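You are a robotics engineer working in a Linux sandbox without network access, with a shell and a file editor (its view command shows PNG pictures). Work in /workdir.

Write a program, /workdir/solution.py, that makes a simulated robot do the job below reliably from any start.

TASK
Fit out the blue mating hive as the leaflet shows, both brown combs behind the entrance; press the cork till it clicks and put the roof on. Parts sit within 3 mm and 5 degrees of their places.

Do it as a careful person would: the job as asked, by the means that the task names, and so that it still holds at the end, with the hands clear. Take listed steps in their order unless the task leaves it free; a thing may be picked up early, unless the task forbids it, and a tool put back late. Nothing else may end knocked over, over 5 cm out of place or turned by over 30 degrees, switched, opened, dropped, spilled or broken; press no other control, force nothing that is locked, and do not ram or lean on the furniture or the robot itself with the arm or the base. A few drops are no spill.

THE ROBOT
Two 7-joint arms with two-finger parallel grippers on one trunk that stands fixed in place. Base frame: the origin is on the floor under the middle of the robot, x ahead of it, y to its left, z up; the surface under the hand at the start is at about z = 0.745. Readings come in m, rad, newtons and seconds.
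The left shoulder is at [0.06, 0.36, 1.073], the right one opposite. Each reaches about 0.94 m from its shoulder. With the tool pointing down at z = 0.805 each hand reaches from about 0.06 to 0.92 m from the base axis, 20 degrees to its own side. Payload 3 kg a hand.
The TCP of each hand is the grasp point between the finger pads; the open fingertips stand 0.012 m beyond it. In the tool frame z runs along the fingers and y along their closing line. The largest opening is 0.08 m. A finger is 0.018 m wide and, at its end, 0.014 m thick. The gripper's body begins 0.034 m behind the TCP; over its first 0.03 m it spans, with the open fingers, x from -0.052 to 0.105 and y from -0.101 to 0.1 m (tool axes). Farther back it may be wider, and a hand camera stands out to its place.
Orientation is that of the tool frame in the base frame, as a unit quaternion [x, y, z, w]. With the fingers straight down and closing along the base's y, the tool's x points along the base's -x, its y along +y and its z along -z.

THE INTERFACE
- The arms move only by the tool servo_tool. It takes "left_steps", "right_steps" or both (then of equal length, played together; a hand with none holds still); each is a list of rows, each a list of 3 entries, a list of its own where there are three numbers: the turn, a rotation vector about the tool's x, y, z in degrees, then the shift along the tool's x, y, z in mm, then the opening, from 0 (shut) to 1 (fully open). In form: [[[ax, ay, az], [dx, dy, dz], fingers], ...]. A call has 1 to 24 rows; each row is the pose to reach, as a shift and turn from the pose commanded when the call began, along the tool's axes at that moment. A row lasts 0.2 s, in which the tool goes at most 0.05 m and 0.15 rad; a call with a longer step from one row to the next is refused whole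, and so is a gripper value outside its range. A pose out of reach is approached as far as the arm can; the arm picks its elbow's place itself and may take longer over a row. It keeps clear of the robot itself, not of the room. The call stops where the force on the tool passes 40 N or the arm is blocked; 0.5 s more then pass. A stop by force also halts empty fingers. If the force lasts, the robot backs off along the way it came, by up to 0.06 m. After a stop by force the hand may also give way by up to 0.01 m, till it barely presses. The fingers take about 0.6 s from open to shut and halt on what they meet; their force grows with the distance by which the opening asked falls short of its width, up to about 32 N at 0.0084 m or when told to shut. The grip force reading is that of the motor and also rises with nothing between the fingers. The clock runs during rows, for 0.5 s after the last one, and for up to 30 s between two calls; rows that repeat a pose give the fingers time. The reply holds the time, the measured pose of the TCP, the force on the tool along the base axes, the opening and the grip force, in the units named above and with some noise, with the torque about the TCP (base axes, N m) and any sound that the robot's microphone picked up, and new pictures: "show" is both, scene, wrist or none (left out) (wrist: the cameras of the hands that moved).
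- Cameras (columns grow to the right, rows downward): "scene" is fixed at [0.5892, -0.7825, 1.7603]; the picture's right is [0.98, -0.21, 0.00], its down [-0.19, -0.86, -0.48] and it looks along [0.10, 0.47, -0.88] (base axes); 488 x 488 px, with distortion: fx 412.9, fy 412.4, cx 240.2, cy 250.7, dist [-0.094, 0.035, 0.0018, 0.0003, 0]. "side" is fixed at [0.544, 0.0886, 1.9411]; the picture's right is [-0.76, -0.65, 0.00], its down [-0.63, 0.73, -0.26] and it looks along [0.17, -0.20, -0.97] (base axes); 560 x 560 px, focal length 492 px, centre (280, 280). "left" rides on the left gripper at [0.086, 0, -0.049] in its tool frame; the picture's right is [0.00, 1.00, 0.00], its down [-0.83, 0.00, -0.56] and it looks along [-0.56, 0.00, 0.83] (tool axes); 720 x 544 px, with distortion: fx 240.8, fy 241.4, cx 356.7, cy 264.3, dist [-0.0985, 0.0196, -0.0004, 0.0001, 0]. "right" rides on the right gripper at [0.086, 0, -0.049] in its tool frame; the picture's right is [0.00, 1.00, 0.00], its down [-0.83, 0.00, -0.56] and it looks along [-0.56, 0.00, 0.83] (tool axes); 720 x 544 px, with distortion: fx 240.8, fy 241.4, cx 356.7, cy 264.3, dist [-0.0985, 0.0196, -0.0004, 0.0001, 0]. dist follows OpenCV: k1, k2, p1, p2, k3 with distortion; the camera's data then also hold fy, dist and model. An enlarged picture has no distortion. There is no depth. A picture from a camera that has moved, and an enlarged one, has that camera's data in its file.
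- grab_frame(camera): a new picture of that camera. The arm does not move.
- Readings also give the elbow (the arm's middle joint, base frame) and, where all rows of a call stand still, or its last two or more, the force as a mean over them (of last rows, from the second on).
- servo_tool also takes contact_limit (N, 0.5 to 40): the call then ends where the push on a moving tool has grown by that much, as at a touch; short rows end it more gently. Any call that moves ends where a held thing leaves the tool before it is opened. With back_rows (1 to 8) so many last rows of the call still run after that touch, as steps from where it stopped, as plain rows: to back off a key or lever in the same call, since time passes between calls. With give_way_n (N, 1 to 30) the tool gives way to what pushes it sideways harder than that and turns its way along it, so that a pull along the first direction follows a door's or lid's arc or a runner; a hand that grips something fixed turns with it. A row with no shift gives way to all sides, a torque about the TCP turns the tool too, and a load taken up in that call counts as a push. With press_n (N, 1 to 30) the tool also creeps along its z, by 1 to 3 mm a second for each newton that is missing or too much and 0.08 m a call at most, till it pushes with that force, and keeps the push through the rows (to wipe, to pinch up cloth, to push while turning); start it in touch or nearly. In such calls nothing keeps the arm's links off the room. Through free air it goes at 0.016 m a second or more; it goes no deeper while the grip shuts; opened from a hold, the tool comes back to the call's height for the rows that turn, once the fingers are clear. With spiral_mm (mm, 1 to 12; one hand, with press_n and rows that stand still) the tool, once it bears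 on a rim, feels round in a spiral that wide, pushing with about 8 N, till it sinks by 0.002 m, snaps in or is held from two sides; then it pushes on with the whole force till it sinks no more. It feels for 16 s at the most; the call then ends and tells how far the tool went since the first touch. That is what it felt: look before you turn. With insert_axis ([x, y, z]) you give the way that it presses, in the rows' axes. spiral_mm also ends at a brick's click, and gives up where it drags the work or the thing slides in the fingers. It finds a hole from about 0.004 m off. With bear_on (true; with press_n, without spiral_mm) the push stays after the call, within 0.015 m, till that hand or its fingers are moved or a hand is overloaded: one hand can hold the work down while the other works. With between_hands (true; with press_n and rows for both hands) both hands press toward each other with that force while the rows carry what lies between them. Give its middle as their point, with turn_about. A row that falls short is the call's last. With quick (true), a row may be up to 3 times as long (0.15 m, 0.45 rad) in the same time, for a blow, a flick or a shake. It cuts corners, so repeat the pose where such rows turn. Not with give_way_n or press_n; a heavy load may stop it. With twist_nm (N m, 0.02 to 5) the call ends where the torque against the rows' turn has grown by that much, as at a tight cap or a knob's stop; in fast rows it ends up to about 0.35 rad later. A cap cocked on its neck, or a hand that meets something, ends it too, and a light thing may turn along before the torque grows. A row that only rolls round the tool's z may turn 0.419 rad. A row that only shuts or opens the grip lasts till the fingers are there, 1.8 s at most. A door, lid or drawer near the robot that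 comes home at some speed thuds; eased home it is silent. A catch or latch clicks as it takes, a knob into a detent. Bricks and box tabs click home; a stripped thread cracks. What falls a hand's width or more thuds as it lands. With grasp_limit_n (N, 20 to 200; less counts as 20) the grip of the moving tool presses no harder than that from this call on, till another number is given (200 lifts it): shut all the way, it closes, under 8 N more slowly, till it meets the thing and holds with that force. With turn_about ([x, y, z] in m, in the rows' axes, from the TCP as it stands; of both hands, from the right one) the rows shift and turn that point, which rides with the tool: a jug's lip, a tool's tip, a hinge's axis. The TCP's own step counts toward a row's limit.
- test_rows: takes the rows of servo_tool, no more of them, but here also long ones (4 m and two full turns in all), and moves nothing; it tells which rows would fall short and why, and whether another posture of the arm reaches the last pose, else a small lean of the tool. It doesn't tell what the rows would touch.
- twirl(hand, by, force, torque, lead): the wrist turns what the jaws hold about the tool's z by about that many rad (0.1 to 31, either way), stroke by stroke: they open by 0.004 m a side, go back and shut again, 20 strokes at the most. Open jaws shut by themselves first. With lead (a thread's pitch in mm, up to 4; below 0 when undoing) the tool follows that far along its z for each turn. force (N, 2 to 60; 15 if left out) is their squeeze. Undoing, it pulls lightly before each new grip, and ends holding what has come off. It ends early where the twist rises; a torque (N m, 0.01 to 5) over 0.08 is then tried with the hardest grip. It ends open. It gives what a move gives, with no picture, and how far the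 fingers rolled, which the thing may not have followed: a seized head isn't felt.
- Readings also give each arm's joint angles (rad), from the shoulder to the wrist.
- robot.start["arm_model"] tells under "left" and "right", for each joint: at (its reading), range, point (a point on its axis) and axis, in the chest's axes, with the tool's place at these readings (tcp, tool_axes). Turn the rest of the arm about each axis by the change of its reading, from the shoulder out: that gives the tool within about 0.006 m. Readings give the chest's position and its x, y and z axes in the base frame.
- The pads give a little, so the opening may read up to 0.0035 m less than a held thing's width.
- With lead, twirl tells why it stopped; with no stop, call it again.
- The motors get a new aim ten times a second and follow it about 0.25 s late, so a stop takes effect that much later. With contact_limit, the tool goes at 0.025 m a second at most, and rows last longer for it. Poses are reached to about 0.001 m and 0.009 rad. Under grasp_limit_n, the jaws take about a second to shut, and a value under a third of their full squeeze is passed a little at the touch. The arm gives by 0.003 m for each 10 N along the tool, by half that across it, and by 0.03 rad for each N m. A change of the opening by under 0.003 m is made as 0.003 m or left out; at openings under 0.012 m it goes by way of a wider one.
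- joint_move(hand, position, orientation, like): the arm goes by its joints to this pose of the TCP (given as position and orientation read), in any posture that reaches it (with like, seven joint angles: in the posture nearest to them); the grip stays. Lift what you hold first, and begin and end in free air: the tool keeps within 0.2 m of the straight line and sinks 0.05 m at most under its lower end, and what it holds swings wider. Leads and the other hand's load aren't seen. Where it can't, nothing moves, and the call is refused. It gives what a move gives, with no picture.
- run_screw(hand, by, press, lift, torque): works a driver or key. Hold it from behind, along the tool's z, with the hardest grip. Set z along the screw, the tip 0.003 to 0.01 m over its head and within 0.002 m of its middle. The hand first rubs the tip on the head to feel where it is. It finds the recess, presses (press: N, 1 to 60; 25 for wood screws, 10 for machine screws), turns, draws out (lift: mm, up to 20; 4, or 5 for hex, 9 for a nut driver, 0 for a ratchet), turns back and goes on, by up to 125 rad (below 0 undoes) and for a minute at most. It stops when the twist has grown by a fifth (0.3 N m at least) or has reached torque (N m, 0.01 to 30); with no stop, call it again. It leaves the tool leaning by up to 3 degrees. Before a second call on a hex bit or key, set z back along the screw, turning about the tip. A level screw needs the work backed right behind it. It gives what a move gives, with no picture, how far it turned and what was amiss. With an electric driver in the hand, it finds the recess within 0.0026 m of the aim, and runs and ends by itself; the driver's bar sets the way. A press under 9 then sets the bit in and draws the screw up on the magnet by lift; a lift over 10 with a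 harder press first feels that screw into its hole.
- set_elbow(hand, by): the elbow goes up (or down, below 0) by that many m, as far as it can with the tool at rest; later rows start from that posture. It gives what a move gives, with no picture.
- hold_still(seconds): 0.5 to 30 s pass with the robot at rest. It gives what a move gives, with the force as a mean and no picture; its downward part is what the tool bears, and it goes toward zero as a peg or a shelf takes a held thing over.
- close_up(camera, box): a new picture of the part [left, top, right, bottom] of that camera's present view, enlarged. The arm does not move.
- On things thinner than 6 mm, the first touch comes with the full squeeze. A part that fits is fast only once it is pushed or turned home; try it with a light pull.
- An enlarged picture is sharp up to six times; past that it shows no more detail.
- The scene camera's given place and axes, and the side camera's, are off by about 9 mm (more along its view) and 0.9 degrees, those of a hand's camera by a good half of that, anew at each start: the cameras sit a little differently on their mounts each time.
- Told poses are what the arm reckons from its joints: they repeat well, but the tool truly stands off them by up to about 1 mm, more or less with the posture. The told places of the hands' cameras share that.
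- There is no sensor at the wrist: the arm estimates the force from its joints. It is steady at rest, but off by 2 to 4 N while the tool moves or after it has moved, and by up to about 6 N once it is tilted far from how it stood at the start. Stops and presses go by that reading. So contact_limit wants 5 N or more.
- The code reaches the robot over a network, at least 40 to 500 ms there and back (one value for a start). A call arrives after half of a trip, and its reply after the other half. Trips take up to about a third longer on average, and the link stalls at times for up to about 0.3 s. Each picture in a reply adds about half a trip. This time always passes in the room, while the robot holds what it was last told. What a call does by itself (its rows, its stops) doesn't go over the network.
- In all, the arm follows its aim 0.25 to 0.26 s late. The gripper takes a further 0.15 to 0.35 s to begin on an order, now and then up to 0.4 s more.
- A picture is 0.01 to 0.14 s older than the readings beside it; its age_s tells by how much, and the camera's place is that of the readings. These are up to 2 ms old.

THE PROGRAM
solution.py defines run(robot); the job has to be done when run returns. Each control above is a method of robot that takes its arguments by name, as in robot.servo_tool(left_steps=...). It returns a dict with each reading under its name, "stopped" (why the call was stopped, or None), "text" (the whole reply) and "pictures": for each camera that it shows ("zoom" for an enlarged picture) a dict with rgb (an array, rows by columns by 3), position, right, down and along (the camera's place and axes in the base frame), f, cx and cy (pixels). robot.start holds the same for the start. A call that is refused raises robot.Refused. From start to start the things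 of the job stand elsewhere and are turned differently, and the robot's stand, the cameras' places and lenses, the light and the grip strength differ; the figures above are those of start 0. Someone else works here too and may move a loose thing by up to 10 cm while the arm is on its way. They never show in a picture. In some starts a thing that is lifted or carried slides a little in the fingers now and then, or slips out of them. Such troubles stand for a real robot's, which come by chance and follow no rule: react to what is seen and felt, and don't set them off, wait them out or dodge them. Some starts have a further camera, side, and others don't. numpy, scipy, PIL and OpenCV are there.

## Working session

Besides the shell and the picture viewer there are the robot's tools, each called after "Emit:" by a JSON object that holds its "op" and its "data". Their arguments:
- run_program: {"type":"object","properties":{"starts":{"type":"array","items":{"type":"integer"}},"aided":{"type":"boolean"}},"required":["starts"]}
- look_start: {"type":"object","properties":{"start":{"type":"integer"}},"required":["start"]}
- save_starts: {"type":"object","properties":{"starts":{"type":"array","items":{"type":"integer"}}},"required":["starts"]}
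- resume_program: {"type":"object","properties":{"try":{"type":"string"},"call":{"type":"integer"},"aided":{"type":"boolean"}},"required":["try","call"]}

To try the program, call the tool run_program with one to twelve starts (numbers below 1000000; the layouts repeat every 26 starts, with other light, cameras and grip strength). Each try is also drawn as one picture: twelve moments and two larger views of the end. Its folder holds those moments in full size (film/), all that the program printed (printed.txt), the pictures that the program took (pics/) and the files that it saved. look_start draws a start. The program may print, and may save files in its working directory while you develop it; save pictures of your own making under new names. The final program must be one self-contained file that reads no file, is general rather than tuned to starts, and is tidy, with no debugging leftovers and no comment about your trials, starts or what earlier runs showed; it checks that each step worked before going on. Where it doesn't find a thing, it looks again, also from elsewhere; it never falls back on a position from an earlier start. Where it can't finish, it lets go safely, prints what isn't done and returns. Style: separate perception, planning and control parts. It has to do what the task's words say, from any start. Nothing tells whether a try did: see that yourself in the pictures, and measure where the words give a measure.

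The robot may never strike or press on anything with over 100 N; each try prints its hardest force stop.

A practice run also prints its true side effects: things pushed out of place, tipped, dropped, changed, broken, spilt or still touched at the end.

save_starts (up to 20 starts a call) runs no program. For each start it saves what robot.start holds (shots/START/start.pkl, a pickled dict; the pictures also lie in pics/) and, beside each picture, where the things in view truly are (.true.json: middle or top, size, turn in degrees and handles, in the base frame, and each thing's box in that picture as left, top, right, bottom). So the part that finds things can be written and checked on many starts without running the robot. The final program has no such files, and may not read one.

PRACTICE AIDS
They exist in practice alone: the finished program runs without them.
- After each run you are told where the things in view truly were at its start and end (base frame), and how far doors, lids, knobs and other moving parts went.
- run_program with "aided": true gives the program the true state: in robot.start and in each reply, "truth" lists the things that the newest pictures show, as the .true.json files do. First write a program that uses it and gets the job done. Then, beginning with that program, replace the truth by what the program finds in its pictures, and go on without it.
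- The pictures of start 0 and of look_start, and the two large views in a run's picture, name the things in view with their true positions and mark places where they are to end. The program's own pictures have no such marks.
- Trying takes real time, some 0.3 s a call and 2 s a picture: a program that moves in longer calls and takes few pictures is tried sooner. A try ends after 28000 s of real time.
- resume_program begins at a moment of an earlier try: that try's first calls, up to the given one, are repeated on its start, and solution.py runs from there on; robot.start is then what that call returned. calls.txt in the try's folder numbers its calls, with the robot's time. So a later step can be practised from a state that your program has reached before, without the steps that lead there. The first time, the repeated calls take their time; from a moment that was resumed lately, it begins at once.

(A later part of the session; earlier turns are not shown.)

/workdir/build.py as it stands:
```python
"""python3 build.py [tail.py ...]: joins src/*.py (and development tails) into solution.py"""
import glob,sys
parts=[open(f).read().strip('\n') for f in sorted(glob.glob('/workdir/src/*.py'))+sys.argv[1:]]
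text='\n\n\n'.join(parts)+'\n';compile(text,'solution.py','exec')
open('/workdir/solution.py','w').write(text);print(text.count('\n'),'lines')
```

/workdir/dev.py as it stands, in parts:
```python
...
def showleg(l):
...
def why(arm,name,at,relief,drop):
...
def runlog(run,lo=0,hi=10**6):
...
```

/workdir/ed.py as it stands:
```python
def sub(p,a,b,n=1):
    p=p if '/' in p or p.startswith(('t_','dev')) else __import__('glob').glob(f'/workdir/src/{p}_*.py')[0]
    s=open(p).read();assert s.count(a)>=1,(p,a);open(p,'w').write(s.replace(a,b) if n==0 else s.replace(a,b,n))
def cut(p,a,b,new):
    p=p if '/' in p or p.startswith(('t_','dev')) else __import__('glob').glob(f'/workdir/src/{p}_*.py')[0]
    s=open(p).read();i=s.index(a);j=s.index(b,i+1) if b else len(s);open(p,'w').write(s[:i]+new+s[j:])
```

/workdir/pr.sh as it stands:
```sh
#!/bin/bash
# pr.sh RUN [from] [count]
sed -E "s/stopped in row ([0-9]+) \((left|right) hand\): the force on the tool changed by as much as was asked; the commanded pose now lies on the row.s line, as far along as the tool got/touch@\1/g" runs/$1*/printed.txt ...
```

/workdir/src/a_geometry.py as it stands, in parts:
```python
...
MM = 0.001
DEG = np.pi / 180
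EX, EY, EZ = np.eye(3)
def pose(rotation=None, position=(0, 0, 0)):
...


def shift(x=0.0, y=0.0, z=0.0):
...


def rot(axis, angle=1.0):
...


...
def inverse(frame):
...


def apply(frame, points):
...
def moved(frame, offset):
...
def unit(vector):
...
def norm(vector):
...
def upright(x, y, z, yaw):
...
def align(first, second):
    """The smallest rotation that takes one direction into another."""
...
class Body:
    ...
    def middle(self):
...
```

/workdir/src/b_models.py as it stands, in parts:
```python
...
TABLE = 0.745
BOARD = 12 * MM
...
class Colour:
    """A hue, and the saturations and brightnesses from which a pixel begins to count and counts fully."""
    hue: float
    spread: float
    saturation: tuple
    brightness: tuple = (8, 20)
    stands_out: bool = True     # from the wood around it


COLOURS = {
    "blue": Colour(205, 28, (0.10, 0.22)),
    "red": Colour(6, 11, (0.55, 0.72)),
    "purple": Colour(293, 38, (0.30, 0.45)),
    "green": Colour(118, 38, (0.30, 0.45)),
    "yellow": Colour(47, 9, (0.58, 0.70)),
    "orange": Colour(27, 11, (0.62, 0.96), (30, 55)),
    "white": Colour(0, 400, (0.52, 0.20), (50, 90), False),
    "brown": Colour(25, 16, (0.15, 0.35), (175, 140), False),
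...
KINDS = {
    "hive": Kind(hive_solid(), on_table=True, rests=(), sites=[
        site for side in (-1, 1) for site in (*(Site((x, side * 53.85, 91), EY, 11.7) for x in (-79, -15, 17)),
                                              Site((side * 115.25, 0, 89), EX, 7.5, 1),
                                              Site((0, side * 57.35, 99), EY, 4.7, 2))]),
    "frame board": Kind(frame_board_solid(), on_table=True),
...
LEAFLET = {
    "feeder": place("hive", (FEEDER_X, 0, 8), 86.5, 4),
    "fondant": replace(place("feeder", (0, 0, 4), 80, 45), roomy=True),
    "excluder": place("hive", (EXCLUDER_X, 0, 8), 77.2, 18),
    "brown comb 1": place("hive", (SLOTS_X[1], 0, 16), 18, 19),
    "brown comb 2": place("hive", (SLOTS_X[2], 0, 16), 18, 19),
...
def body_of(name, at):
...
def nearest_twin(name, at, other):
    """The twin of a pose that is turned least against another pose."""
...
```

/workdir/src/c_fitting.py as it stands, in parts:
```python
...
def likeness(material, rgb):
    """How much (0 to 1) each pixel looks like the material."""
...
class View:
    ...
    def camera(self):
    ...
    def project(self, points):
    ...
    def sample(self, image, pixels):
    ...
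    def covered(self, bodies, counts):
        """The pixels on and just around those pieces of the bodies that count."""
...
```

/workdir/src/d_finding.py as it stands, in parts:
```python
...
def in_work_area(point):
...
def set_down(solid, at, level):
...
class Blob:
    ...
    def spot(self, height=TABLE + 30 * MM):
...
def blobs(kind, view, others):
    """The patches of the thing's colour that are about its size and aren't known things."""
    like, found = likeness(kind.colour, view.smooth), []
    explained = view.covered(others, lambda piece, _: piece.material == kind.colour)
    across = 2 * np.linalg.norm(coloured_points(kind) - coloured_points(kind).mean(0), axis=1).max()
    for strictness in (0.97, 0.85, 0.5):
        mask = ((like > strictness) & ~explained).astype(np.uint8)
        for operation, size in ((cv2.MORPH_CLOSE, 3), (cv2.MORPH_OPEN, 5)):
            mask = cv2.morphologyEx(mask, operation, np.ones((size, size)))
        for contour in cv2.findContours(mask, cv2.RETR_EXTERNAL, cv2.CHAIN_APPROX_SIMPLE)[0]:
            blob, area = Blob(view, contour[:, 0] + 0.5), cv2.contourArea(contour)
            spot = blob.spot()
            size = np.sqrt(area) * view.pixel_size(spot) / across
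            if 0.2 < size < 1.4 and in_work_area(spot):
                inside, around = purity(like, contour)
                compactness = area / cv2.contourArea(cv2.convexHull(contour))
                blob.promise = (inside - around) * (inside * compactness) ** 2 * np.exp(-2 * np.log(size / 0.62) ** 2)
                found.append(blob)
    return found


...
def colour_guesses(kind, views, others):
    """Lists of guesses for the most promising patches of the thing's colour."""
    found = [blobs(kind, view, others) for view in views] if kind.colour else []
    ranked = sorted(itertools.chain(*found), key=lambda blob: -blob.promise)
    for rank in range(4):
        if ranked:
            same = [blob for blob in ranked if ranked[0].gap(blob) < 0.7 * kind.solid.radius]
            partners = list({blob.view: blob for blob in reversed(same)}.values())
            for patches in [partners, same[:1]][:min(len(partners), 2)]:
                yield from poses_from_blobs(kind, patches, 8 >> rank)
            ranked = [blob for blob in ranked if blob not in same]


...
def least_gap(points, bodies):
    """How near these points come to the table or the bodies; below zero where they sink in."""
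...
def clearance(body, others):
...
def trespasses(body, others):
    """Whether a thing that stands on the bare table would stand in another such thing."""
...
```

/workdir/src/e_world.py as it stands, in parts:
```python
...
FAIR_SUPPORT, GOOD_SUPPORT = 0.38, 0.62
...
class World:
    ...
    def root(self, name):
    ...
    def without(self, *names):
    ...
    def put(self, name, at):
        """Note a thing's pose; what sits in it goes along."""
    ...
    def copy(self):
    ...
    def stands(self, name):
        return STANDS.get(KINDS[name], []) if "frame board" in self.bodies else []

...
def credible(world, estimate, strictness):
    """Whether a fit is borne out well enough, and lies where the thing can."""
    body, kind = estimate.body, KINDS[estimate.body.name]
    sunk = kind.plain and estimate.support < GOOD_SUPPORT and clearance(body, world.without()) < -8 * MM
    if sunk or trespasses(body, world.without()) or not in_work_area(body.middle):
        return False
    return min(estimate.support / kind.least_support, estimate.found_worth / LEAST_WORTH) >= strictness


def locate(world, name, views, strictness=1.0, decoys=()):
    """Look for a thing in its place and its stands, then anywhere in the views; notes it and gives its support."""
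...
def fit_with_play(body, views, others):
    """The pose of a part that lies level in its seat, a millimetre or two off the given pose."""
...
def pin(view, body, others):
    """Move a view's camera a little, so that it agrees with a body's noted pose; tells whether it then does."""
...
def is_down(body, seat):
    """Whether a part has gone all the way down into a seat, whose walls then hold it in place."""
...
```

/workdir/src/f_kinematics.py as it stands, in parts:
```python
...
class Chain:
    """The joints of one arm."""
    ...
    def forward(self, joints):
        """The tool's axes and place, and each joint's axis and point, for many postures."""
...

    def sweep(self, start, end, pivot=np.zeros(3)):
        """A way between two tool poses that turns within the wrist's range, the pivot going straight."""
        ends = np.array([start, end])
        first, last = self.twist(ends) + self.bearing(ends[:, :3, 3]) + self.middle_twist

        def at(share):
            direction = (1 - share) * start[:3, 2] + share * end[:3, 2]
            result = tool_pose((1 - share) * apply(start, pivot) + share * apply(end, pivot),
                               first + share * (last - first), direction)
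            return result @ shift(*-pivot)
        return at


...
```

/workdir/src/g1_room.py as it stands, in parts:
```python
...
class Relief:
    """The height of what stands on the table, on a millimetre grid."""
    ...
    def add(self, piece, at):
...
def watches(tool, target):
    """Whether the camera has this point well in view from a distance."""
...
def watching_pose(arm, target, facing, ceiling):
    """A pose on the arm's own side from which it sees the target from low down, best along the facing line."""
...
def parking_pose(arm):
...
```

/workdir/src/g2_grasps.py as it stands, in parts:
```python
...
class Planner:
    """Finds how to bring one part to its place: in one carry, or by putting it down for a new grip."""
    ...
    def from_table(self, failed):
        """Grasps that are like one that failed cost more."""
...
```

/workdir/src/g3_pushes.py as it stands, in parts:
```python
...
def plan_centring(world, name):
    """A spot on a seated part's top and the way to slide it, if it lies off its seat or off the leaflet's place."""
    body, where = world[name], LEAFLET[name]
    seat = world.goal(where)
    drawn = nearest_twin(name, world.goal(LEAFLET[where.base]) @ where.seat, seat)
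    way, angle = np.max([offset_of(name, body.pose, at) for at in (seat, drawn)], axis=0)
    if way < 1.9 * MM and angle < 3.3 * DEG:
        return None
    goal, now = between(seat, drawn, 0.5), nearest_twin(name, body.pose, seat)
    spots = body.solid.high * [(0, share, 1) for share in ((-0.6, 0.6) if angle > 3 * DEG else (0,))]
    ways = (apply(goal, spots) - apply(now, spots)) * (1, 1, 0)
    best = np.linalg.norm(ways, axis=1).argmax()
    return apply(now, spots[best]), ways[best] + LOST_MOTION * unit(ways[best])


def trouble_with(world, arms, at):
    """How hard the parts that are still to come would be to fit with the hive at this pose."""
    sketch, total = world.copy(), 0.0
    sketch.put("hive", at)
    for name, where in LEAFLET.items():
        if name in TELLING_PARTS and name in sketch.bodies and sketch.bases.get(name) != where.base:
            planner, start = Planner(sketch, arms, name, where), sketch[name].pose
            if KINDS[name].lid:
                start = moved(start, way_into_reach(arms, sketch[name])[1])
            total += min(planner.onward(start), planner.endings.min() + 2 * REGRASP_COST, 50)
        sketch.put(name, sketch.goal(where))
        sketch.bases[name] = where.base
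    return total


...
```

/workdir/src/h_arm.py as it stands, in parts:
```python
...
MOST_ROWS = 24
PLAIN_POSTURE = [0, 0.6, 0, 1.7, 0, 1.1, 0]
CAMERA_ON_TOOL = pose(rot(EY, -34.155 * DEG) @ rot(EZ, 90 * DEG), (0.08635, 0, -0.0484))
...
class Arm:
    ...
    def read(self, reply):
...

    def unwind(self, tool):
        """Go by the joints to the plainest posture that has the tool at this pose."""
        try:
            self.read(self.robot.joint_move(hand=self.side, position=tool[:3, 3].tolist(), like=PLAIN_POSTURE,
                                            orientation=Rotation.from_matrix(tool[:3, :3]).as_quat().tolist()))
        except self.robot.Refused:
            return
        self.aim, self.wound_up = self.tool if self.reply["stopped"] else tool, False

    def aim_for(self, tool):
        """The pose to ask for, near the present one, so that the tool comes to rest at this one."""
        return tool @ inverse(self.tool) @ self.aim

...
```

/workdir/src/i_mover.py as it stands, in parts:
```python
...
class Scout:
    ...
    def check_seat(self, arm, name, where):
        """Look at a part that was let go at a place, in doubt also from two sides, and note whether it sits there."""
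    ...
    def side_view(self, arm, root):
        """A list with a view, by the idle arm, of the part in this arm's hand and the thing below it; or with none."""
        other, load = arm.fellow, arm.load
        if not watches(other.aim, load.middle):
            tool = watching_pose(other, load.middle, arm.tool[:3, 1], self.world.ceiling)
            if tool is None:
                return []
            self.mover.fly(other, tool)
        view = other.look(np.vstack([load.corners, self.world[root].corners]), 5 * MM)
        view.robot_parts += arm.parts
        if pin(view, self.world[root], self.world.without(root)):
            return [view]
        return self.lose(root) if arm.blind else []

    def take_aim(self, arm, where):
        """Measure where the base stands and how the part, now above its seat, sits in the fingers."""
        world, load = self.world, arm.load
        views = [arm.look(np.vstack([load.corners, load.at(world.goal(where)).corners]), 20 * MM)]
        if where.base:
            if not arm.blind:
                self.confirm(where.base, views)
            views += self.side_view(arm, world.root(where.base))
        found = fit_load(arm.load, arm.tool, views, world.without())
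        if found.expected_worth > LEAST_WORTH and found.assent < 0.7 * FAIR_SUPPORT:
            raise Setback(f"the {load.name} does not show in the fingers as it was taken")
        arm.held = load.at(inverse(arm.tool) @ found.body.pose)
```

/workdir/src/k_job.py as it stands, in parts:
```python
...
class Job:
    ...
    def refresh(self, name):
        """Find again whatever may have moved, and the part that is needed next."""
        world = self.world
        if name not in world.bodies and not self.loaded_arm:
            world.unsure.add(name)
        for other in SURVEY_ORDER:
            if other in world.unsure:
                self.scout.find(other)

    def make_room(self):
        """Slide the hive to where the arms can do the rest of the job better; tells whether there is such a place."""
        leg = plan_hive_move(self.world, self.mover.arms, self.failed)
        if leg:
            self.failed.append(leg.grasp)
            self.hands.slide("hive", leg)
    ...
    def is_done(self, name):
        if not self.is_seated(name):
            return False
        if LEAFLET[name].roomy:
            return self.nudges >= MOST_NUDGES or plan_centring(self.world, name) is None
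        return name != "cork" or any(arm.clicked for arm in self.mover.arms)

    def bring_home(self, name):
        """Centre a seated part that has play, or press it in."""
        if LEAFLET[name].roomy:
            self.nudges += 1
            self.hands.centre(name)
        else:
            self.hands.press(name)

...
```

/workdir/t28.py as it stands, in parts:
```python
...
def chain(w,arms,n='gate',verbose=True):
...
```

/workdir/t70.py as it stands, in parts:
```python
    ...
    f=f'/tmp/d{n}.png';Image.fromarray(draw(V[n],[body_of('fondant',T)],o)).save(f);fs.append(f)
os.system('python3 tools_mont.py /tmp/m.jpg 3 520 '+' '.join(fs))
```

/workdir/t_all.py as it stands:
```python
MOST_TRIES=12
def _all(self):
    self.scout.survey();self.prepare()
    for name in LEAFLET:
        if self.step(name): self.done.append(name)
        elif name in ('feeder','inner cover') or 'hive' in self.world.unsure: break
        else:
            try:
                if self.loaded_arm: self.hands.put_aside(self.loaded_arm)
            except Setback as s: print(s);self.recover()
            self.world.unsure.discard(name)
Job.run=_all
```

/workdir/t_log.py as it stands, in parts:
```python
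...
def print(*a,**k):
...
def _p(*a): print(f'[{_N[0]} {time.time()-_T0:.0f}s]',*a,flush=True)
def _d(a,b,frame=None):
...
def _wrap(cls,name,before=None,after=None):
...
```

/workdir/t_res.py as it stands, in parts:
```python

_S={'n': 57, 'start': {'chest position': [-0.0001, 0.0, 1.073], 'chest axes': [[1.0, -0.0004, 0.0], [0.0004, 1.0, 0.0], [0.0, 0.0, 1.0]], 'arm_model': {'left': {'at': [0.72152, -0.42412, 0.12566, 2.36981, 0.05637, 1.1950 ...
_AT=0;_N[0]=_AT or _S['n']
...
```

```bash
cd /workdir; export OMP_NUM_THREADS=1 OPENBLAS_NUM_THREADS=1; cat > t72.py <<'EOF'
from dev import *
V,ms=runlog('045_start88',0,56);ns=list(V)
w=V[ns[-1]].world;K=KINDS['fondant'];o=w.without('fondant')
for group in (ns[:5],ns[-5:]):
    B=sorted([(b.promise,n,b) for n in group for b in blobs(K,V[n],o)],key=lambda x:-x[0])
    for p,n,b in B[:22]: print(n,f'{p:.2f}',(b.spot()*1000).round()[:2],'TRUE' if norm(b.spot()[:2]-(.703,-.474))<.05 else '')
    print()
for n in(53,55):
    v=V[n];px=v.project(np.array([[.703,-.474,.823]]));c=v.sample(v.smooth,px);print(c,1-c.min()/c.max(),likeness('white',c))
EOF
python3 t72.py
```

```text
2 0.58 [889. 240.] 
2 0.57 [889. 239.] 
11 0.56 [ 748. -226.] 
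11 0.51 [ 760. -216.] 
4 0.50 [1090. -295.] 
4 0.50 [1090. -295.] 
11 0.49 [ 768. -210.] 
4 0.46 [1087. -293.] 
4 0.36 [1058.  518.] 
7 0.36 [978. 346.] 
4 0.35 [1063.  524.] 
9 0.29 [ 698. -487.] TRUE
7 0.22 [976. 325.] 
11 0.17 [ 716. -454.] TRUE
7 0.15 [ 721. -513.] TRUE
2 0.12 [917. 237.] 
9 0.12 [ 724. -165.] 
7 0.11 [791.  56.] 
9 0.11 [ 724. -163.] 
9 0.10 [ 723. -163.] 
7 0.06 [739. -79.] 
4 0.05 [ 675. -157.] 

45 0.57 [889. 239.] 
53 0.56 [728. -97.] 
55 0.55 [ 758. -217.] 
55 0.55 [ 746. -226.] 
45 0.54 [890. 239.] 
53 0.51 [731. -94.] 
48 0.48 [1095. -297.] 
48 0.47 [1095. -297.] 
55 0.46 [ 761. -213.] 
53 0.46 [733. -92.] 
48 0.44 [1093. -296.] 
53 0.37 [ 698. -487.] TRUE
51 0.37 [976. 344.] 
48 0.30 [1060.  521.] 
48 0.29 [1060.  521.] 
55 0.27 [ 709. -463.] TRUE
51 0.21 [975. 324.] 
51 0.16 [ 722. -514.] TRUE
51 0.15 [819.  44.] 
53 0.09 [ 724. -166.] 
53 0.09 [ 724. -165.] 
53 0.08 [ 724. -163.] 

[[254.45  215.428 186.153]] 0.26840848 [0.786]
[[254.97  206.616 175.352]] 0.31226444 [0.649]
```

```bash
cd /workdir; export OMP_NUM_THREADS=1 OPENBLAS_NUM_THREADS=1; cat > e1.py <<'EOF'
from ed import *
# --- pale look-alikes
sub('b','''    stands_out: bool = True     # from the wood around it
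''','''    stands_out: bool = True     # from the wood around it
    mimics: tuple = ()          # materials that may look the same in some light
''')
sub('b','''(50, 90), False),''','''(50, 90), False, ("blue", "grey", "tin")),''')
sub('d','''    across = 2 * np.linalg.norm(coloured''','''    suspect = view.covered(others, lambda piece, _: piece.material in COLOURS[kind.colour].mimics)
    across = 2 * np.linalg.norm(coloured''')
sub('d','''                found.append(blob)
''','''                blob.promise *= 1 - 0.7 * suspect[tuple(contour[:, 0].T[::-1])].mean()
                found.append(blob)
''')
sub('d','''    for rank in range(4):
''','''    for count in (8, 4, 2, 1, 1, 1)[:6 if kind.plain else 4]:
''')
sub('d','8 >> rank','count')
sub('e','''    sunk = kind.plain and estimate.support < GOOD_SUPPORT and clearance(body, world.without()) < -8 * MM
    if sunk or trespasses(body, world.without()) or not in_work_area(body.middle):
''','''    others = world.without(body.name)
    sunk = clearance(body, others) if estimate.support < GOOD_SUPPORT else least_gap(body.middle[None], others)
    if (kind.plain and sunk < -8 * MM) or trespasses(body, others) or not in_work_area(body.middle):
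''')
# --- perched lids
open('src/e_world.py','a').write('''

def perches(name, seat, height):
    """The poses of a lid that lies a little off its seat, with one edge this high up on the rim."""
    for way in (EX, -EX, EY, -EY):
        half = abs(KINDS[name].solid.high @ way)
        yield seat @ pose(rot(np.cross(way, EZ), height / (2 * half)), way * (2.5 * MM - half)) @ shift(*half * way)


def check_rim(world, name, where, views):
    """Note a lid's pose if views from the side show that one of its edges is caught on the rim."""
    seat, others = world.goal(where), world.without(name)
    seated, *caught = (fit_with_play(body_of(name, at), views, others)
                       for at in (seat, *perches(name, seat, where.entry)))
    best = max(caught, key=lambda estimate: estimate.support)
    if best.support > max(seated.support + 0.12, 0.5):
        world.put(name, best.body.pose)
''')
sub('i','''                world.unsure.add(name)

    def side_view(self, arm, root):
        """A list with a view, by the idle arm, of the part in this arm's hand and the thing below it; or with none."""
        other, load = arm.fellow, arm.load
        if not watches(other.aim, load.middle):
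            tool = watching_pose(other, load.middle, arm.tool[:3, 1], self.world.ceiling)
''','''                world.unsure.add(name)
        if KINDS[name].lid and name in world.bases:
            check_rim(world, name, where, self.side_view(arm, world[name], where.base))

    def side_view(self, arm, part, root):
        """A list with a view, by the idle arm, of the part at this arm's hand and the thing below it; or with none."""
        other = arm.fellow
        if not watches(other.aim, part.middle):
            tool = watching_pose(other, part.middle, arm.tool[:3, 1], self.world.ceiling)
''')
sub('i','np.vstack([load.corners, self.world[root].corners])','np.vstack([part.corners, self.world[root].corners])')
sub('i','self.side_view(arm, world.root(where.base))','self.side_view(arm, load, world.root(where.base))')
sub('g3','''    drawn = nearest_twin(name, world.goal(LEAFLET[where.base]) @ where.seat, seat)
''','''    drawn = nearest_twin(name, world.goal(LEAFLET[where.base]) @ where.seat, seat) if where.base in LEAFLET else seat
''')
sub('k','''        return name != "cork" or''','''        if KINDS[name].lid:
            return is_down(self.world[name], self.world.goal(LEAFLET[name]))
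        return name != "cork" or''')
sub('k','''        """Centre a seated part that has play, or press it in."""
        if LEAFLET[name].roomy:
''','''        """Centre a seated part that has play or is caught on the rim, or press it in."""
        if LEAFLET[name].roomy or KINDS[name].lid:
''')
# --- unwinding in stages
sub('f','''    def sweep(self''','''    def stage(self, joints, goal, level):
        """A posture on the way to another, and its tool pose: one that lifts the tool to this level, if there is one."""
        for share, lift in itertools.product((0.4, 0.2, 0), (0, -0.2, 0.2, -0.4, 0.4)):
            change = share * (goal - joints) + lift * np.eye(7)[1]
            path = np.clip(joints + np.linspace(0, 1, 9)[:, None] * change, self.low, self.high)
            turns, places, _, _ = self.forward(path)
            if places[:, 2].min() > min(places[0, 2], level) - 10 * MM and places[-1, 2] > level:
                return path[-1], pose(turns[-1], places[-1])
        return None

    def sweep(self''')
cut('h','    def unwind','    def aim_for','''    def swing(self, posture, tool):
        """Go by the joints to this pose, in the posture nearest to the given one; tells whether the robot can."""
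        try:
            self.read(self.robot.joint_move(hand=self.side, position=tool[:3, 3].tolist(), like=posture.tolist(),
                                            orientation=Rotation.from_matrix(tool[:3, :3]).as_quat().tolist()))
        except self.robot.Refused:
            return False
        self.aim = self.tool if self.reply["stopped"] else tool
        return True

    def unwind(self, tool):
        """Go to the plainest posture that has the tool at this pose; by stages, if that is too far for one swing."""
        for _ in range(MOST_STAGES):
            if self.swing(PLAIN_POSTURE, tool):
                self.wound_up = False
                return
            stage = self.chain.stage(self.joints, PLAIN_POSTURE, tool[2, 3])
            if not (stage and self.swing(*stage)):
                return

''')
sub('h','PLAIN_POSTURE = [0, 0.6, 0, 1.7, 0, 1.1, 0]','MOST_STAGES = 5\nPLAIN_POSTURE = np.array([0, 0.6, 0, 1.7, 0, 1.1, 0])')
EOF
python3 e1.py; awk 'length>120{print FILENAME": "FNR}' src/*.py
cat > t73.py <<'EOF'
from dev import *
S=pickle.load(open('runs/045_start86/snaps.pkl','rb'))['gate'];c=Chain(S['start'],'right')
j=np.array([-0.52,0.64,0.52,1.61,2.86,-0.56,-3.07])
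def tr(a,b):
    t,p,_,_=c.forward(np.linspace(a,b,9));u=unit(p[-1]-p[0]);d=p-p[0];print('  z',p[:,2].round(2),'dev %.2f'%np.linalg.norm(d-np.outer(d@u,u),axis=1).max(),'end',p[-1].round(2),'lean',(np.arccos(-t[:,2,2])/DEG).round())
goal=np.array([-0.4,0.19,0,1.72,0,1.24,-0.44]);tr(j,goal)
for k in range(4):
    j2,T=c.stage(j,PLAIN_POSTURE,1.113);print(j2);tr(j,j2);j=j2;print(' rest');tr(j,goal)
EOF
python3 t73.py
cat > t74.py <<'EOF'
from dev import *
import multiprocessing as mp
def job(run):
    S=pickle.load(open(f'runs/{run}/snaps.pkl','rb'))
    if 'cork' not in S: return run+' -'
    lo=S['cell holder']['n'];V,ms=runlog(run,lo+1,S['cork']['n']+14);out=[]
    for n,v in V.items():
        w=v.world.copy()
        if {'cell holder','cork'}<=w.bodies.keys() or apply(inverse(v.camera),w['hive'].middle)[2]<.3 or v.camera[2,3]>1.2: continue
        if not pin(v,w['hive'],w.without('hive')): continue
        wh=LEAFLET['inner cover'];seat=w.goal(wh);o=w.without('inner cover')
        r=[fit_with_play(body_of('inner cover',at),[v],o).support for at in(seat,*perches('inner cover',seat,wh.entry))]
        check_rim(w,'inner cover',wh,[v]);d=is_down(w['inner cover'],seat)
        out.append(f'{r[0]:.2f}/{max(r[1:]):.2f}'+('' if d else f' PERCHED {(plan_centring(w,"inner cover")[1]@seat[:3,:3]/MM).round(1)}'))
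        if len(out)>1: break
    return run+' '+'  '.join(out)
if __name__=='__main__':
    with mp.Pool(2) as p:
        for o in p.imap(job,[os.path.basename(d) for d in sorted(glob.glob('runs/045*')+glob.glob('runs/043*'))]): print(o,flush=True)
EOF
timeout 200 python3 t74.py
```

```text
src/f_kinematics.py: 104
  z [0.91 0.95 1.01 1.07 1.11 1.13 1.13 1.11 1.11] dev 0.18 end [ 0.63 -0.6   1.11] lean [25. 40. 54. 63. 63. 55. 41. 22.  0.]
[-0.312  0.224  0.312  1.646  1.716  0.104 -1.842]
  z [0.91 0.94 0.97 1.02 1.06 1.11 1.16 1.21 1.26] dev 0.06 end [ 0.8  -0.44  1.26] lean [25. 31. 39. 47. 54. 61. 67. 72. 75.]
 rest
  z [1.26 1.27 1.26 1.25 1.22 1.19 1.16 1.13 1.11] dev 0.03 end [ 0.63 -0.6   1.11] lean [75. 73. 69. 62. 52. 41. 28. 14.  0.]
[-0.187  0.374  0.187  1.668  1.03   0.502 -1.105]
  z [1.26 1.25 1.24 1.22 1.21 1.19 1.17 1.15 1.13] dev 0.02 end [ 0.83 -0.35  1.13] lean [75. 74. 72. 70. 67. 65. 61. 58. 54.]
 rest
  z [1.13 1.13 1.13 1.12 1.12 1.11 1.11 1.11 1.11] dev 0.01 end [ 0.63 -0.6   1.11] lean [54. 50. 44. 38. 31. 24. 16.  8.  0.]
[-0.112  0.265  0.112  1.681  0.618  0.741 -0.663]
  z [1.13 1.14 1.14 1.14 1.15 1.15 1.16 1.16 1.16] dev 0.01 end [ 0.78 -0.32  1.16] lean [54. 53. 51. 50. 48. 46. 44. 42. 40.]
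 rest
  z [1.16 1.15 1.14 1.14 1.13 1.12 1.12 1.11 1.11] dev 0.02 end [ 0.63 -0.6   1.11] lean [40. 35. 31. 26. 21. 16. 10.  5.  0.]
[-0.067  0.199  0.067  1.688  0.371  0.885 -0.398]
  z [1.16 1.16 1.16 1.17 1.17 1.17 1.17 1.17 1.17] dev 0.00 end [ 0.75 -0.32  1.17] lean [40. 38. 37. 36. 34. 33. 31. 30. 29.]
 rest
  z [1.17 1.16 1.15 1.14 1.14 1.13 1.12 1.12 1.11] dev 0.02 end [ 0.63 -0.6   1.11] lean [29. 25. 22. 18. 14. 11.  7.  3.  0.]
043_start74 0.52/0.43  0.60/0.40
043_start75 0.74/0.46  0.68/0.37
043_start76 0.79/0.49  0.68/0.48
043_start77 0.70/0.46  0.81/0.45
043_start78 0.50/0.34  0.42/0.49
043_start79 0.79/0.47  0.82/0.45
043_start80 0.81/0.49  0.84/0.44
043_start81 0.73/0.48  0.78/0.45
043_start82 0.86/0.54  0.80/0.59
043_start83 0.75/0.56  0.74/0.55
043_start84 0.81/0.45  0.79/0.43
043_start85 0.79/0.48  0.81/0.34
045_start86 -
045_start87 0.81/0.46  0.75/0.44
045_start88 0.82/0.48  0.90/0.50
045_start89 0.83/0.53  0.80/0.52
045_start90 0.71/0.44  0.75/0.48
045_start91 0.78/0.41  0.81/0.46
045_start92 0.70/0.63  0.79/0.41
045_start93 -
045_start94 0.70/0.48  0.76/0.44
045_start95 0.42/0.82 PERCHED [ 0.9 -3.  -0. ]  0.41/0.84 PERCHED [ 0.7 -2.8  0. ]
045_start96 0.73/0.47  0.79/0.46
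045_start97 0.66/0.42  0.66/0.45
```

```bash
cd /workdir; export OMP_NUM_THREADS=1 OPENBLAS_NUM_THREADS=1; cat > e1.py <<'EOF'
from ed import *
cut('e','    seat, others = world.goal(where), world.without(name)\n    seated, *caught',None,'''    seat, others = world.goal(where), world.without(name)
    poses = [seat, *perches(name, seat, where.entry)]
    supports = np.array([fit_with_play(body_of(name, at), views, others).support for at in poses])
    if supports.max() > max(supports[0] + 0.12, 0.5):
        world.put(name, poses[supports.argmax()])
''')
sub('e','way * (2.5 * MM - half))','way * (3 * MM - half))')
sub('f','"""A posture on the way to another, and its tool pose: one that lifts the tool to this level, if there is one."""','"""A posture on the way to another that lifts the tool above this level, and its tool pose; or None."""')
EOF
python3 e1.py; awk 'length>120{print FILENAME": "FNR}' src/*.py; tail -22 src/e_world.py; python3 t72.py | head -8;  cat > t75.py <<'EOF'
from dev import *
V,ms=runlog('045_start88',0,56);ns=list(V)
w=V[ns[-1]].world
for group,ww in ((ns[:5],V[24].world),(ns[-5:],w)):
    ww=ww.copy();ww.bodies.pop('fondant',None)
    if len(ww.bodies)<3: ww.bodies={k:w[k] for k in('hive','frame board')};ww.put('feeder',upright(.705,-.579,TABLE+BOARD,143*DEG))
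    t=time.time();r=locate(ww,'fondant',[V[n] for n in group]);print(r,r and ww['fondant'].middle,time.time()-t)
EOF
python3 t75.py; sed -i 's/def check_rim/def check_rim/' src/e_world.py; grep -q check_rim t_log.py || cat >> t_log.py <<'EOF'
_check_rim=check_rim
def check_rim(world,name,where,views):
    _check_rim(world,name,where,views);_p('RIM',name,len(views),is_down(world[name],world.goal(where)),_d(world[name].pose,world.goal(where),world.goal(where)))
_wrap(Arm,'swing',after=lambda a,r,p,t:f'{r} {p} {a.joints}')
EOF
AT=294 python3 mkres.py 045_start95 "inner cover" cork; grep -n "" runs/045_start95/calls.txt | sed -n 292,298p | cut -c1-150
```

```text
    estimate = fit_seated(world, name, where, views)
    if estimate.support <= least_support and colour_share(estimate.body, views, world.without(), 0.7) <= 0.5:
        return False
    world.put(name, estimate.body.pose)
    settle(world, name, where)
    return name in world.bases


def perches(name, seat, height):
    """The poses of a lid that lies a little off its seat, with one edge this high up on the rim."""
    for way in (EX, -EX, EY, -EY):
        half = abs(KINDS[name].solid.high @ way)
        yield seat @ pose(rot(np.cross(way, EZ), height / (2 * half)), way * (3 * MM - half)) @ shift(*half * way)


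def check_rim(world, name, where, views):
    """Note a lid's pose if views from the side show that one of its edges is caught on the rim."""
    seat, others = world.goal(where), world.without(name)
    poses = [seat, *perches(name, seat, where.entry)]
    supports = np.array([fit_with_play(body_of(name, at), views, others).support for at in poses])
    if supports.max() > max(supports[0] + 0.12, 0.5):
        world.put(name, poses[supports.argmax()])
4 0.50 [1090. -295.] 
4 0.50 [1090. -295.] 
4 0.46 [1087. -293.] 
4 0.36 [1058.  518.] 
4 0.35 [1063.  524.] 
9 0.29 [ 698. -487.] TRUE
2 0.17 [889. 240.] 
11 0.17 [ 716. -454.] TRUE
0.5698130854356002 [ 0.703 -0.474  0.791] 7.953946113586426
0.6629445332321189 [ 0.703 -0.474  0.791] 8.357336282730103
3345 lines
resume 045_start95 call 273
292:292 611.5 s servo_tool
293:293 613.5 s servo_tool
294:294 614.5 s servo_tool
295:295 616.5 s servo_tool
296:296 616.5 s close_up
297:297 623.7 s servo_tool
298:298 623.8 s close_up
```

```bash
cd /workdir; cat > t_x.py <<'EOF'
_step4=Job.step
def _s4(self,name):
    if name=='inner cover':
        w=self.world;w.put(name,w.goal(LEAFLET[name]));self.scout.check_seat(self.mover.arms[1],name,LEAFLET[name])
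    return _step4(self,name)
Job.step=_s4
EOF
AT=295 python3 mkres.py 045_start95 "inner cover" roof t_x.py
```

```text
3353 lines
resume 045_start95 call 273
```

Emit:
{"op": "resume_program", "data": {"try": "045_start95", "call": 295}}

```text
start 95: the program ran to its end; ended at 798 s after 94 calls; force stops 0; side effects: none; picture: runs/046_start95/film.png
truly, at the start (base frame, m): mating hive body middle [0.822, -0.181, 0.795], turned 4.0 degrees; yellow foundation frame middle [0.845, -0.426, 0.804], turned -90.0 degrees; brown comb frame middle [0.844, -0.555, 0.804], turned -90.0 degrees; brown comb frame middle [0.845, -0.384, 0.804], turned -90.0 degrees; yellow foundation frame middle [0.845, -0.469, 0.804], turned -90.0 degrees; yellow foundation frame middle [0.844, -0.512, 0.804], turned -90.0 degrees; queen excluder middle [0.845, -0.33, 0.799], turned -90.0 degrees; hive feeder middle [0.712, -0.554, 0.799], turned 33.0 degrees; bee fondant middle [0.673, -0.439, 0.79], turned 23.0 degrees; entrance gate middle [0.657, -0.302, 0.757], turned 41.0 degrees; inner cover middle [0.69, 0.133, 0.764], turned -86.0 degrees; queen cell holder middle [0.757, -0.458, 0.78], turned -44.0 degrees; hive roof middle [0.924, 0.24, 0.788], turned 9.0 degrees; feed hole cork middle [0.735, -0.336, 0.794], turned -90.0 degrees; frame board middle [0.78, -0.445, 0.79], turned -90.0 degrees
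truly, at the end (base frame, m): mating hive body middle [0.752, -0.148, 0.795], turned -16.0 degrees; yellow foundation frame middle [0.787, -0.145, 0.799], turned -16.0 degrees; brown comb frame middle [0.726, -0.126, 0.799], turned -16.0 degrees; brown comb frame middle [0.694, -0.119, 0.799], turned -16.0 degrees; yellow foundation frame middle [0.756, -0.136, 0.799], turned -16.0 degrees; yellow foundation frame middle [0.664, -0.11, 0.799], turned -16.0 degrees; queen excluder middle [0.805, -0.15, 0.795], turned -16.0 degrees; hive feeder middle [0.835, -0.159, 0.795], turned 164.0 degrees; bee fondant middle [0.836, -0.16, 0.79], turned -16.0 degrees; entrance gate middle [0.69, -0.191, 0.779], turned -15.0 degrees; inner cover middle [0.753, -0.137, 0.849], turned -16.0 degrees; queen cell holder middle [0.708, -0.124, 0.838], turned 0.0 degrees; hive roof middle [0.755, -0.136, 0.862], turned -16.0 degrees; feed hole cork middle [0.834, -0.16, 0.847], turned -103.0 degrees; frame board middle [0.779, -0.446, 0.79], turned -90.0 degrees
                                                                                                                                                                                                                                                                                                                                                                                                                                                                                                                                                                                                                                                                                                                                                                                                                                                                                                                                                                                                                                                                                                                                                                                                                                                                                                                                                                                        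                                                                                                                                                                                                                                                                                                                                                                                                                                                                                                                                                                                                                                                                                                                                                                                                                                                                                                                                                                                                                                                                                                               roof: the left hand touched something on its way down|The hive is fitted out.
[389 985s] end
```

```bash
cd /workdir; ./pr.sh 046_start95 1 45 170; python3 mkres.py 045_start86 gate gate
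```

```text
[296 748s] follow hive True 0.67/263 a0.67 [-0.3 -1.1  0.1] [-0.2 -0.2 -0.1] 
[296 749s] SEAT inner cover 0.69/466 off 1.6mm 0.0deg [ 1.1 -1.2  0. ] [-0.  0.  0.] 
[297 750s] pin 0.75 [0.4 0.2 1.5] [-0.02 -0.06 -0.06]
[297 752s] RIM inner cover 1 False [ 3.  -0.   2.7] [-0.  -1.4 -0. ]
[297 752s] step =========== inner cover [-0.3  0.4  0.5] [-0.1  0.8  0.6]
[297 752s] stroke inner cover [-3.14  0.92 -0.  ] lean 0
[299 758s] follow hive True 0.82/807 a0.82 [ 0.5  0.3 -0.1] [-0.   0.2 -0. ] 
[301 764s]    reply touch@10 touch@10 F [-0.6 -0.3  0.5] z 874.8
[306 779s] follow hive True 0.84/816 a0.84 [0.1 0.1 0.1] [-0.  0. -0.] 
[306 780s] SEAT inner cover 0.90/463 off 1.4mm 0.1deg [-0.2 -0.8 -1.1] [-0.1 -0.1  0.1] 
[307 782s] pin 0.77 [1.8 0.6 1.6] [ 0.03 -0.1  -0.22]
[307 783s] RIM inner cover 1 True [-0.2 -0.8 -0. ] [ 0.  -0.   0.1]
[307 783s] step =========== cell holder [-0.3  0.4  0.5] [0.1 0.8 0.3]
[307 786s] from_table -> r c=0.3 w=14 tcp=[0, 0, 48] lean=0 hd=15 to inner cover lean=0 hd=60
[309 791s] follow cell holder True 0.91/648 a0.91 [-0.5  0.8 -0.4] [-0.3  0.   0.5] 
[311 795s] follow cell holder True 0.92/649 a0.92 [-0.2 -0.1 -0.5] [-0.   0.   1.3] 
[313 798s] grip -> width 12.9 F [-2.6 -1.6  1.7]
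[317 809s] follow hive True 0.91/122 a0.91 [-0.1  0.7 -0.4] [ 0.1 -0.1 -0. ] 
[318 810s] pin 0.77 [1.7 0.1 1. ] [ 0.03 -0.09 -0.1 ]
[318 810s] load cell holder 0.81/840 [-0.4  0.1  0.6] [-0.1  0.7 -0. ] 
[320 817s] insert -> True above seat [-0.4 -0.7 -0.4] [ 0.2 -0.   0.2] F [-2.7  0.8  1. ]
[323 821s] follow hive True 0.88/70 a0.88 [-0.  -0.6 -0.1] [0.  0.1 0. ] 
[323 822s] SEAT cell holder 0.90/578 off 0.6mm 0.0deg [ 0.2 -0.6  0. ] [-0.  -0.   0.2] 
[323 822s] step =========== cork [-0.3  0.4  0.5] [0.1 0.6 0.3]
[323 823s] from_table -> r c=1.5 w=30 tcp=[0, -2, 27] lean=15 hd=30 to inner cover lean=15 hd=15
[325 826s] follow cork True 0.86/565 a0.86 [ 0.  -0.4  2. ] [-0.1  0.4 -1.3] 
[327 830s] follow cork True 0.87/481 a0.87 [-0.1 -0.2 -0.8] [-0.2 -0.2 -1.2] 
[329 833s] grip -> width 28.7 F [-1.9 -1.3  0.9]
[333 842s] follow hive True 0.89/81 a0.89 [0.7 0.3 0. ] [-0.1 -0.  -0.1] 
[334 844s] pin 0.77 [3.1 0.2 1.5] [ 0.04 -0.18 -0.1 ]
[334 844s] load cork 0.87/681 [-1.7  0.1  0.5] [-0.1 -0.5  0.1] 
[336 850s] insert -> True above seat [-0.3 -0.6  0.5] [0.1 0.2 0.1] F [-1.8 -0.9  2.1]
[339 855s] follow hive True 0.91/130 a0.91 [-0.8 -0.1 -0. ] [0.  0.  0.3] 
[339 856s] SEAT cork 0.85/542 off 0.9mm 0.0deg [-0.2  0.9  0. ] [ 0.   0.  -1.1] 
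[341 859s] follow hive True 0.84/223 a0.84 [-0.5 -0.4  0.4] [-0.1 -0.1 -0.3] 
[343 863s]    reply touch@8 touch@8 F [-1.7 -2.1  0.3] z 875.6
[344 868s]    reply None heard: snap F [-5.6 -2.6 20.8] z 874.5
[346 872s] press -> [False, True]
[346 872s] step =========== roof [-0.3  0.4  0.5] [0.2 0.8 0.1]
[346 872s] from_table -> l c=5.0 w=16 tcp=[6, 0, 59] lean=45 hd=-171 to hive lean=45 hd=164
[351 882s] follow hive True 0.88/1672 a0.88 [ 0.1 -0.2 -0.7] [-0.1 -0.1  0. ] 
[354 889s] follow roof True 0.84/298 a0.84 [-0.5  1.8 -0.4] [ 0.2  0.2 -0.1] 
[356 893s] follow roof True 0.85/283 a0.85 [-0.2  0.2 -0.3] [ 0.1 -0.7  0. ] 
[357 896s]    reply touch@10 touch@10 F [2.7 0.6 0.9] z 815.5
roof: the left hand touched something on its way down
3345 lines
resume 045_start86 call 216
```

```bash
cd /workdir; export OMP_NUM_THREADS=1 OPENBLAS_NUM_THREADS=1; cat > t76.py <<'EOF'
from dev import *
S=pickle.load(open('runs/045_start86/snaps.pkl','rb'))['gate']
class R:
    class Refused(Exception): pass
    def __init__(s):
        s.start=dict(S['start'],text='',stopped=None);[s.start.update(a['reply']) for a in S['arms']];s.n=0
    def joint_move(s,hand,position,orientation,like):
        json.dumps([position,orientation,like]);s.n+=1;print('jm',np.round(position,2),np.round(like,2))
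        if s.n==1: raise s.Refused()
        return {**s.start,'right_position':position,'right_orientation':orientation,'right_joint angles':like}
a=Arm(R(),'right');a.joints=np.array([-0.52,0.64,0.52,1.61,2.86,-0.56,-3.07]);a.wound_up=True;a.unwind(parking_pose(a));print(a.wound_up,a.contorted)
S=pickle.load(open('runs/045_start93/snaps.pkl','rb'))['feeder'];r=R();arms=[Arm(r,h) for h in('left','right')]
V,ms=runlog('045_start93',44,86)
for n in (46,65,84):
    w=V[min(k for k in V if k>=n)].world;w.table=S['table'];T=w['feeder'].pose;print(n,(w['feeder'].middle*1000).round(),'mouth',T[:3,2].round(2))
    why(arms[1],'feeder',T,Relief(w.without('feeder')),0);why(arms[0],'feeder',T,Relief(w.without('feeder')),0)
Image.fromarray(V[max(V)].rgb).save('/tmp/m.jpg')
for yaw in range(0,360,45):
    for spot in ((.72,-.34),(.66,.0)):
        w2=w.copy();at=pose(rot(EZ,yaw*DEG)@align(EX,EZ));at=set_down(KINDS['feeder'].solid,moved(at@shift(*-KINDS['feeder'].solid.centre),np.r_[spot,0]),TABLE);w2.put('feeder',at)
        p=Planner(w2,arms,'feeder',LEAFLET['feeder']);print(spot,'mouth',at[:2,2].round(1),showleg(p.from_table([])),flush=True)
EOF
timeout 100 python3 t76.py
```

```text
jm [ 0.62 -0.62  1.11] [0.  0.6 0.  1.7 0.  1.1 0. ]
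jm [ 0.8  -0.44  1.26] [-0.31  0.22  0.31  1.65  1.72  0.1  -1.84]
jm [ 0.62 -0.62  1.11] [0.  0.6 0.  1.7 0.  1.1 0. ]
False False
46 [ 727. -332.  776.] mouth [-0.8  -0.58  0.17]
feeder right 22 span 0.702
     w3 tcp=[-6, 45, 83] lean 35 hd 36 finger -2.7 palm 37.9 ik True True
     w3 tcp=[-4, 45, 81] lean 35 hd 36 finger 1.2 palm 40.3 ik True True
     w3 tcp=[-1, 45, 78] lean 35 hd 36 finger 4.4 palm 43.6 ik True True
feeder left 22 span 0.968
     w3 tcp=[-6, 45, 83] lean 35 hd 36 finger -2.7 palm 37.9 ik False False
     w3 tcp=[-4, 45, 81] lean 35 hd 36 finger 1.2 palm 40.3 ik False False
     w3 tcp=[-6, 45, 83] lean 35 hd -144 finger -2.7 palm 40.3 ik False False
65 [ 789. -302.  770.] mouth [-0.81 -0.59 -0.01]
feeder right 10 span 0.767
     w3 tcp=[6, 45, 83] lean 45 hd 36 finger -17.1 palm 59.4 ik True True
     w3 tcp=[4, 45, 81] lean 45 hd 36 finger -15.0 palm 61.6 ik True True
     w3 tcp=[1, 45, 78] lean 45 hd 36 finger -12.1 palm 64.4 ik True True
feeder left 10 span 0.994
     w3 tcp=[6, 45, 83] lean 45 hd 36 finger -17.1 palm 59.4 ik False False
     w3 tcp=[-6, 45, 83] lean 45 hd -144 finger -2.4 palm 60.6 ik False False
     w3 tcp=[4, 45, 81] lean 45 hd 36 finger -15.0 palm 61.6 ik False False
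84 [ 810. -281.  770.] mouth [-0.81 -0.59  0.  ]
feeder right 10 span 0.790
     w3 tcp=[6, 45, 83] lean 45 hd 36 finger -16.8 palm 59.7 ik True True
     w3 tcp=[4, 45, 81] lean 45 hd 36 finger -14.6 palm 61.8 ik True True
     w3 tcp=[1, 45, 78] lean 45 hd 36 finger -11.8 palm 64.7 ik True True
feeder left 10 span 0.997
     w3 tcp=[-6, 45, 83] lean 45 hd -144 finger -17.3 palm 57.5 ik False False
     w3 tcp=[-4, 45, 81] lean 45 hd -144 finger -15.1 palm 59.6 ik False False
     w3 tcp=[6, 45, 83] lean 45 hd 36 finger -16.8 palm 59.7 ik False False
(0.72, -0.34) mouth [-1.  0.] NONE
(0.66, 0.0) mouth [-1.  0.] l c=12.0 w=3 tcp=[4, 45, 81] lean=45 hd=-180 -> None
(0.72, -0.34) mouth [-0.7 -0.7] NONE
(0.66, 0.0) mouth [-0.7 -0.7] NONE
(0.72, -0.34) mouth [-0. -1.] NONE
(0.66, 0.0) mouth [-0. -1.] NONE
(0.72, -0.34) mouth [ 0.7 -0.7] NONE
(0.66, 0.0) mouth [ 0.7 -0.7] NONE
(0.72, -0.34) mouth [ 1. -0.] NONE
(0.66, 0.0) mouth [ 1. -0.] NONE
(0.72, -0.34) mouth [0.7 0.7] NONE
(0.66, 0.0) mouth [0.7 0.7] NONE
(0.72, -0.34) mouth [0. 1.] NONE
(0.66, 0.0) mouth [0. 1.] r c=14.3 w=3 tcp=[-4, 45, 81] lean=45 hd=90 -> None
(0.72, -0.34) mouth [-0.7  0.7] NONE
(0.66, 0.0) mouth [-0.7  0.7] r c=13.0 w=3 tcp=[-4, 45, 81] lean=45 hd=135 -> None
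```

```bash
cd /workdir; python3 build.py; cp solution.py /tmp/solution_final1.py; cp -r src /tmp/src_bak10; python3 - <<'EOF'
import ast,re,collections
s=open('/workdir/solution.py').read();t=ast.parse(s);c=collections.Counter(re.findall(r'\w+',s))
names=[n.name for n in ast.walk(t) if isinstance(n,(ast.FunctionDef,ast.ClassDef))]+[x.id for n in t.body if isinstance(n,ast.Assign) for y in n.targets for x in ast.walk(y) if isinstance(x,ast.Name)]
print('unused',[n for n in names if c[n]<2 and not n.startswith('__')]);print('long',[i for i,l in enumerate(s.split('\n')) if len(l)>120]);print(re.findall(r'open\(|pickle|truth|imwrite|\.save\(',s))
exec(compile(s,'s','exec'),{'__name__':'solution'} if 0 else __import__('__main__').__dict__);print('loads')
EOF
```

```text
3176 lines
unused []
long []
[]
loads
```

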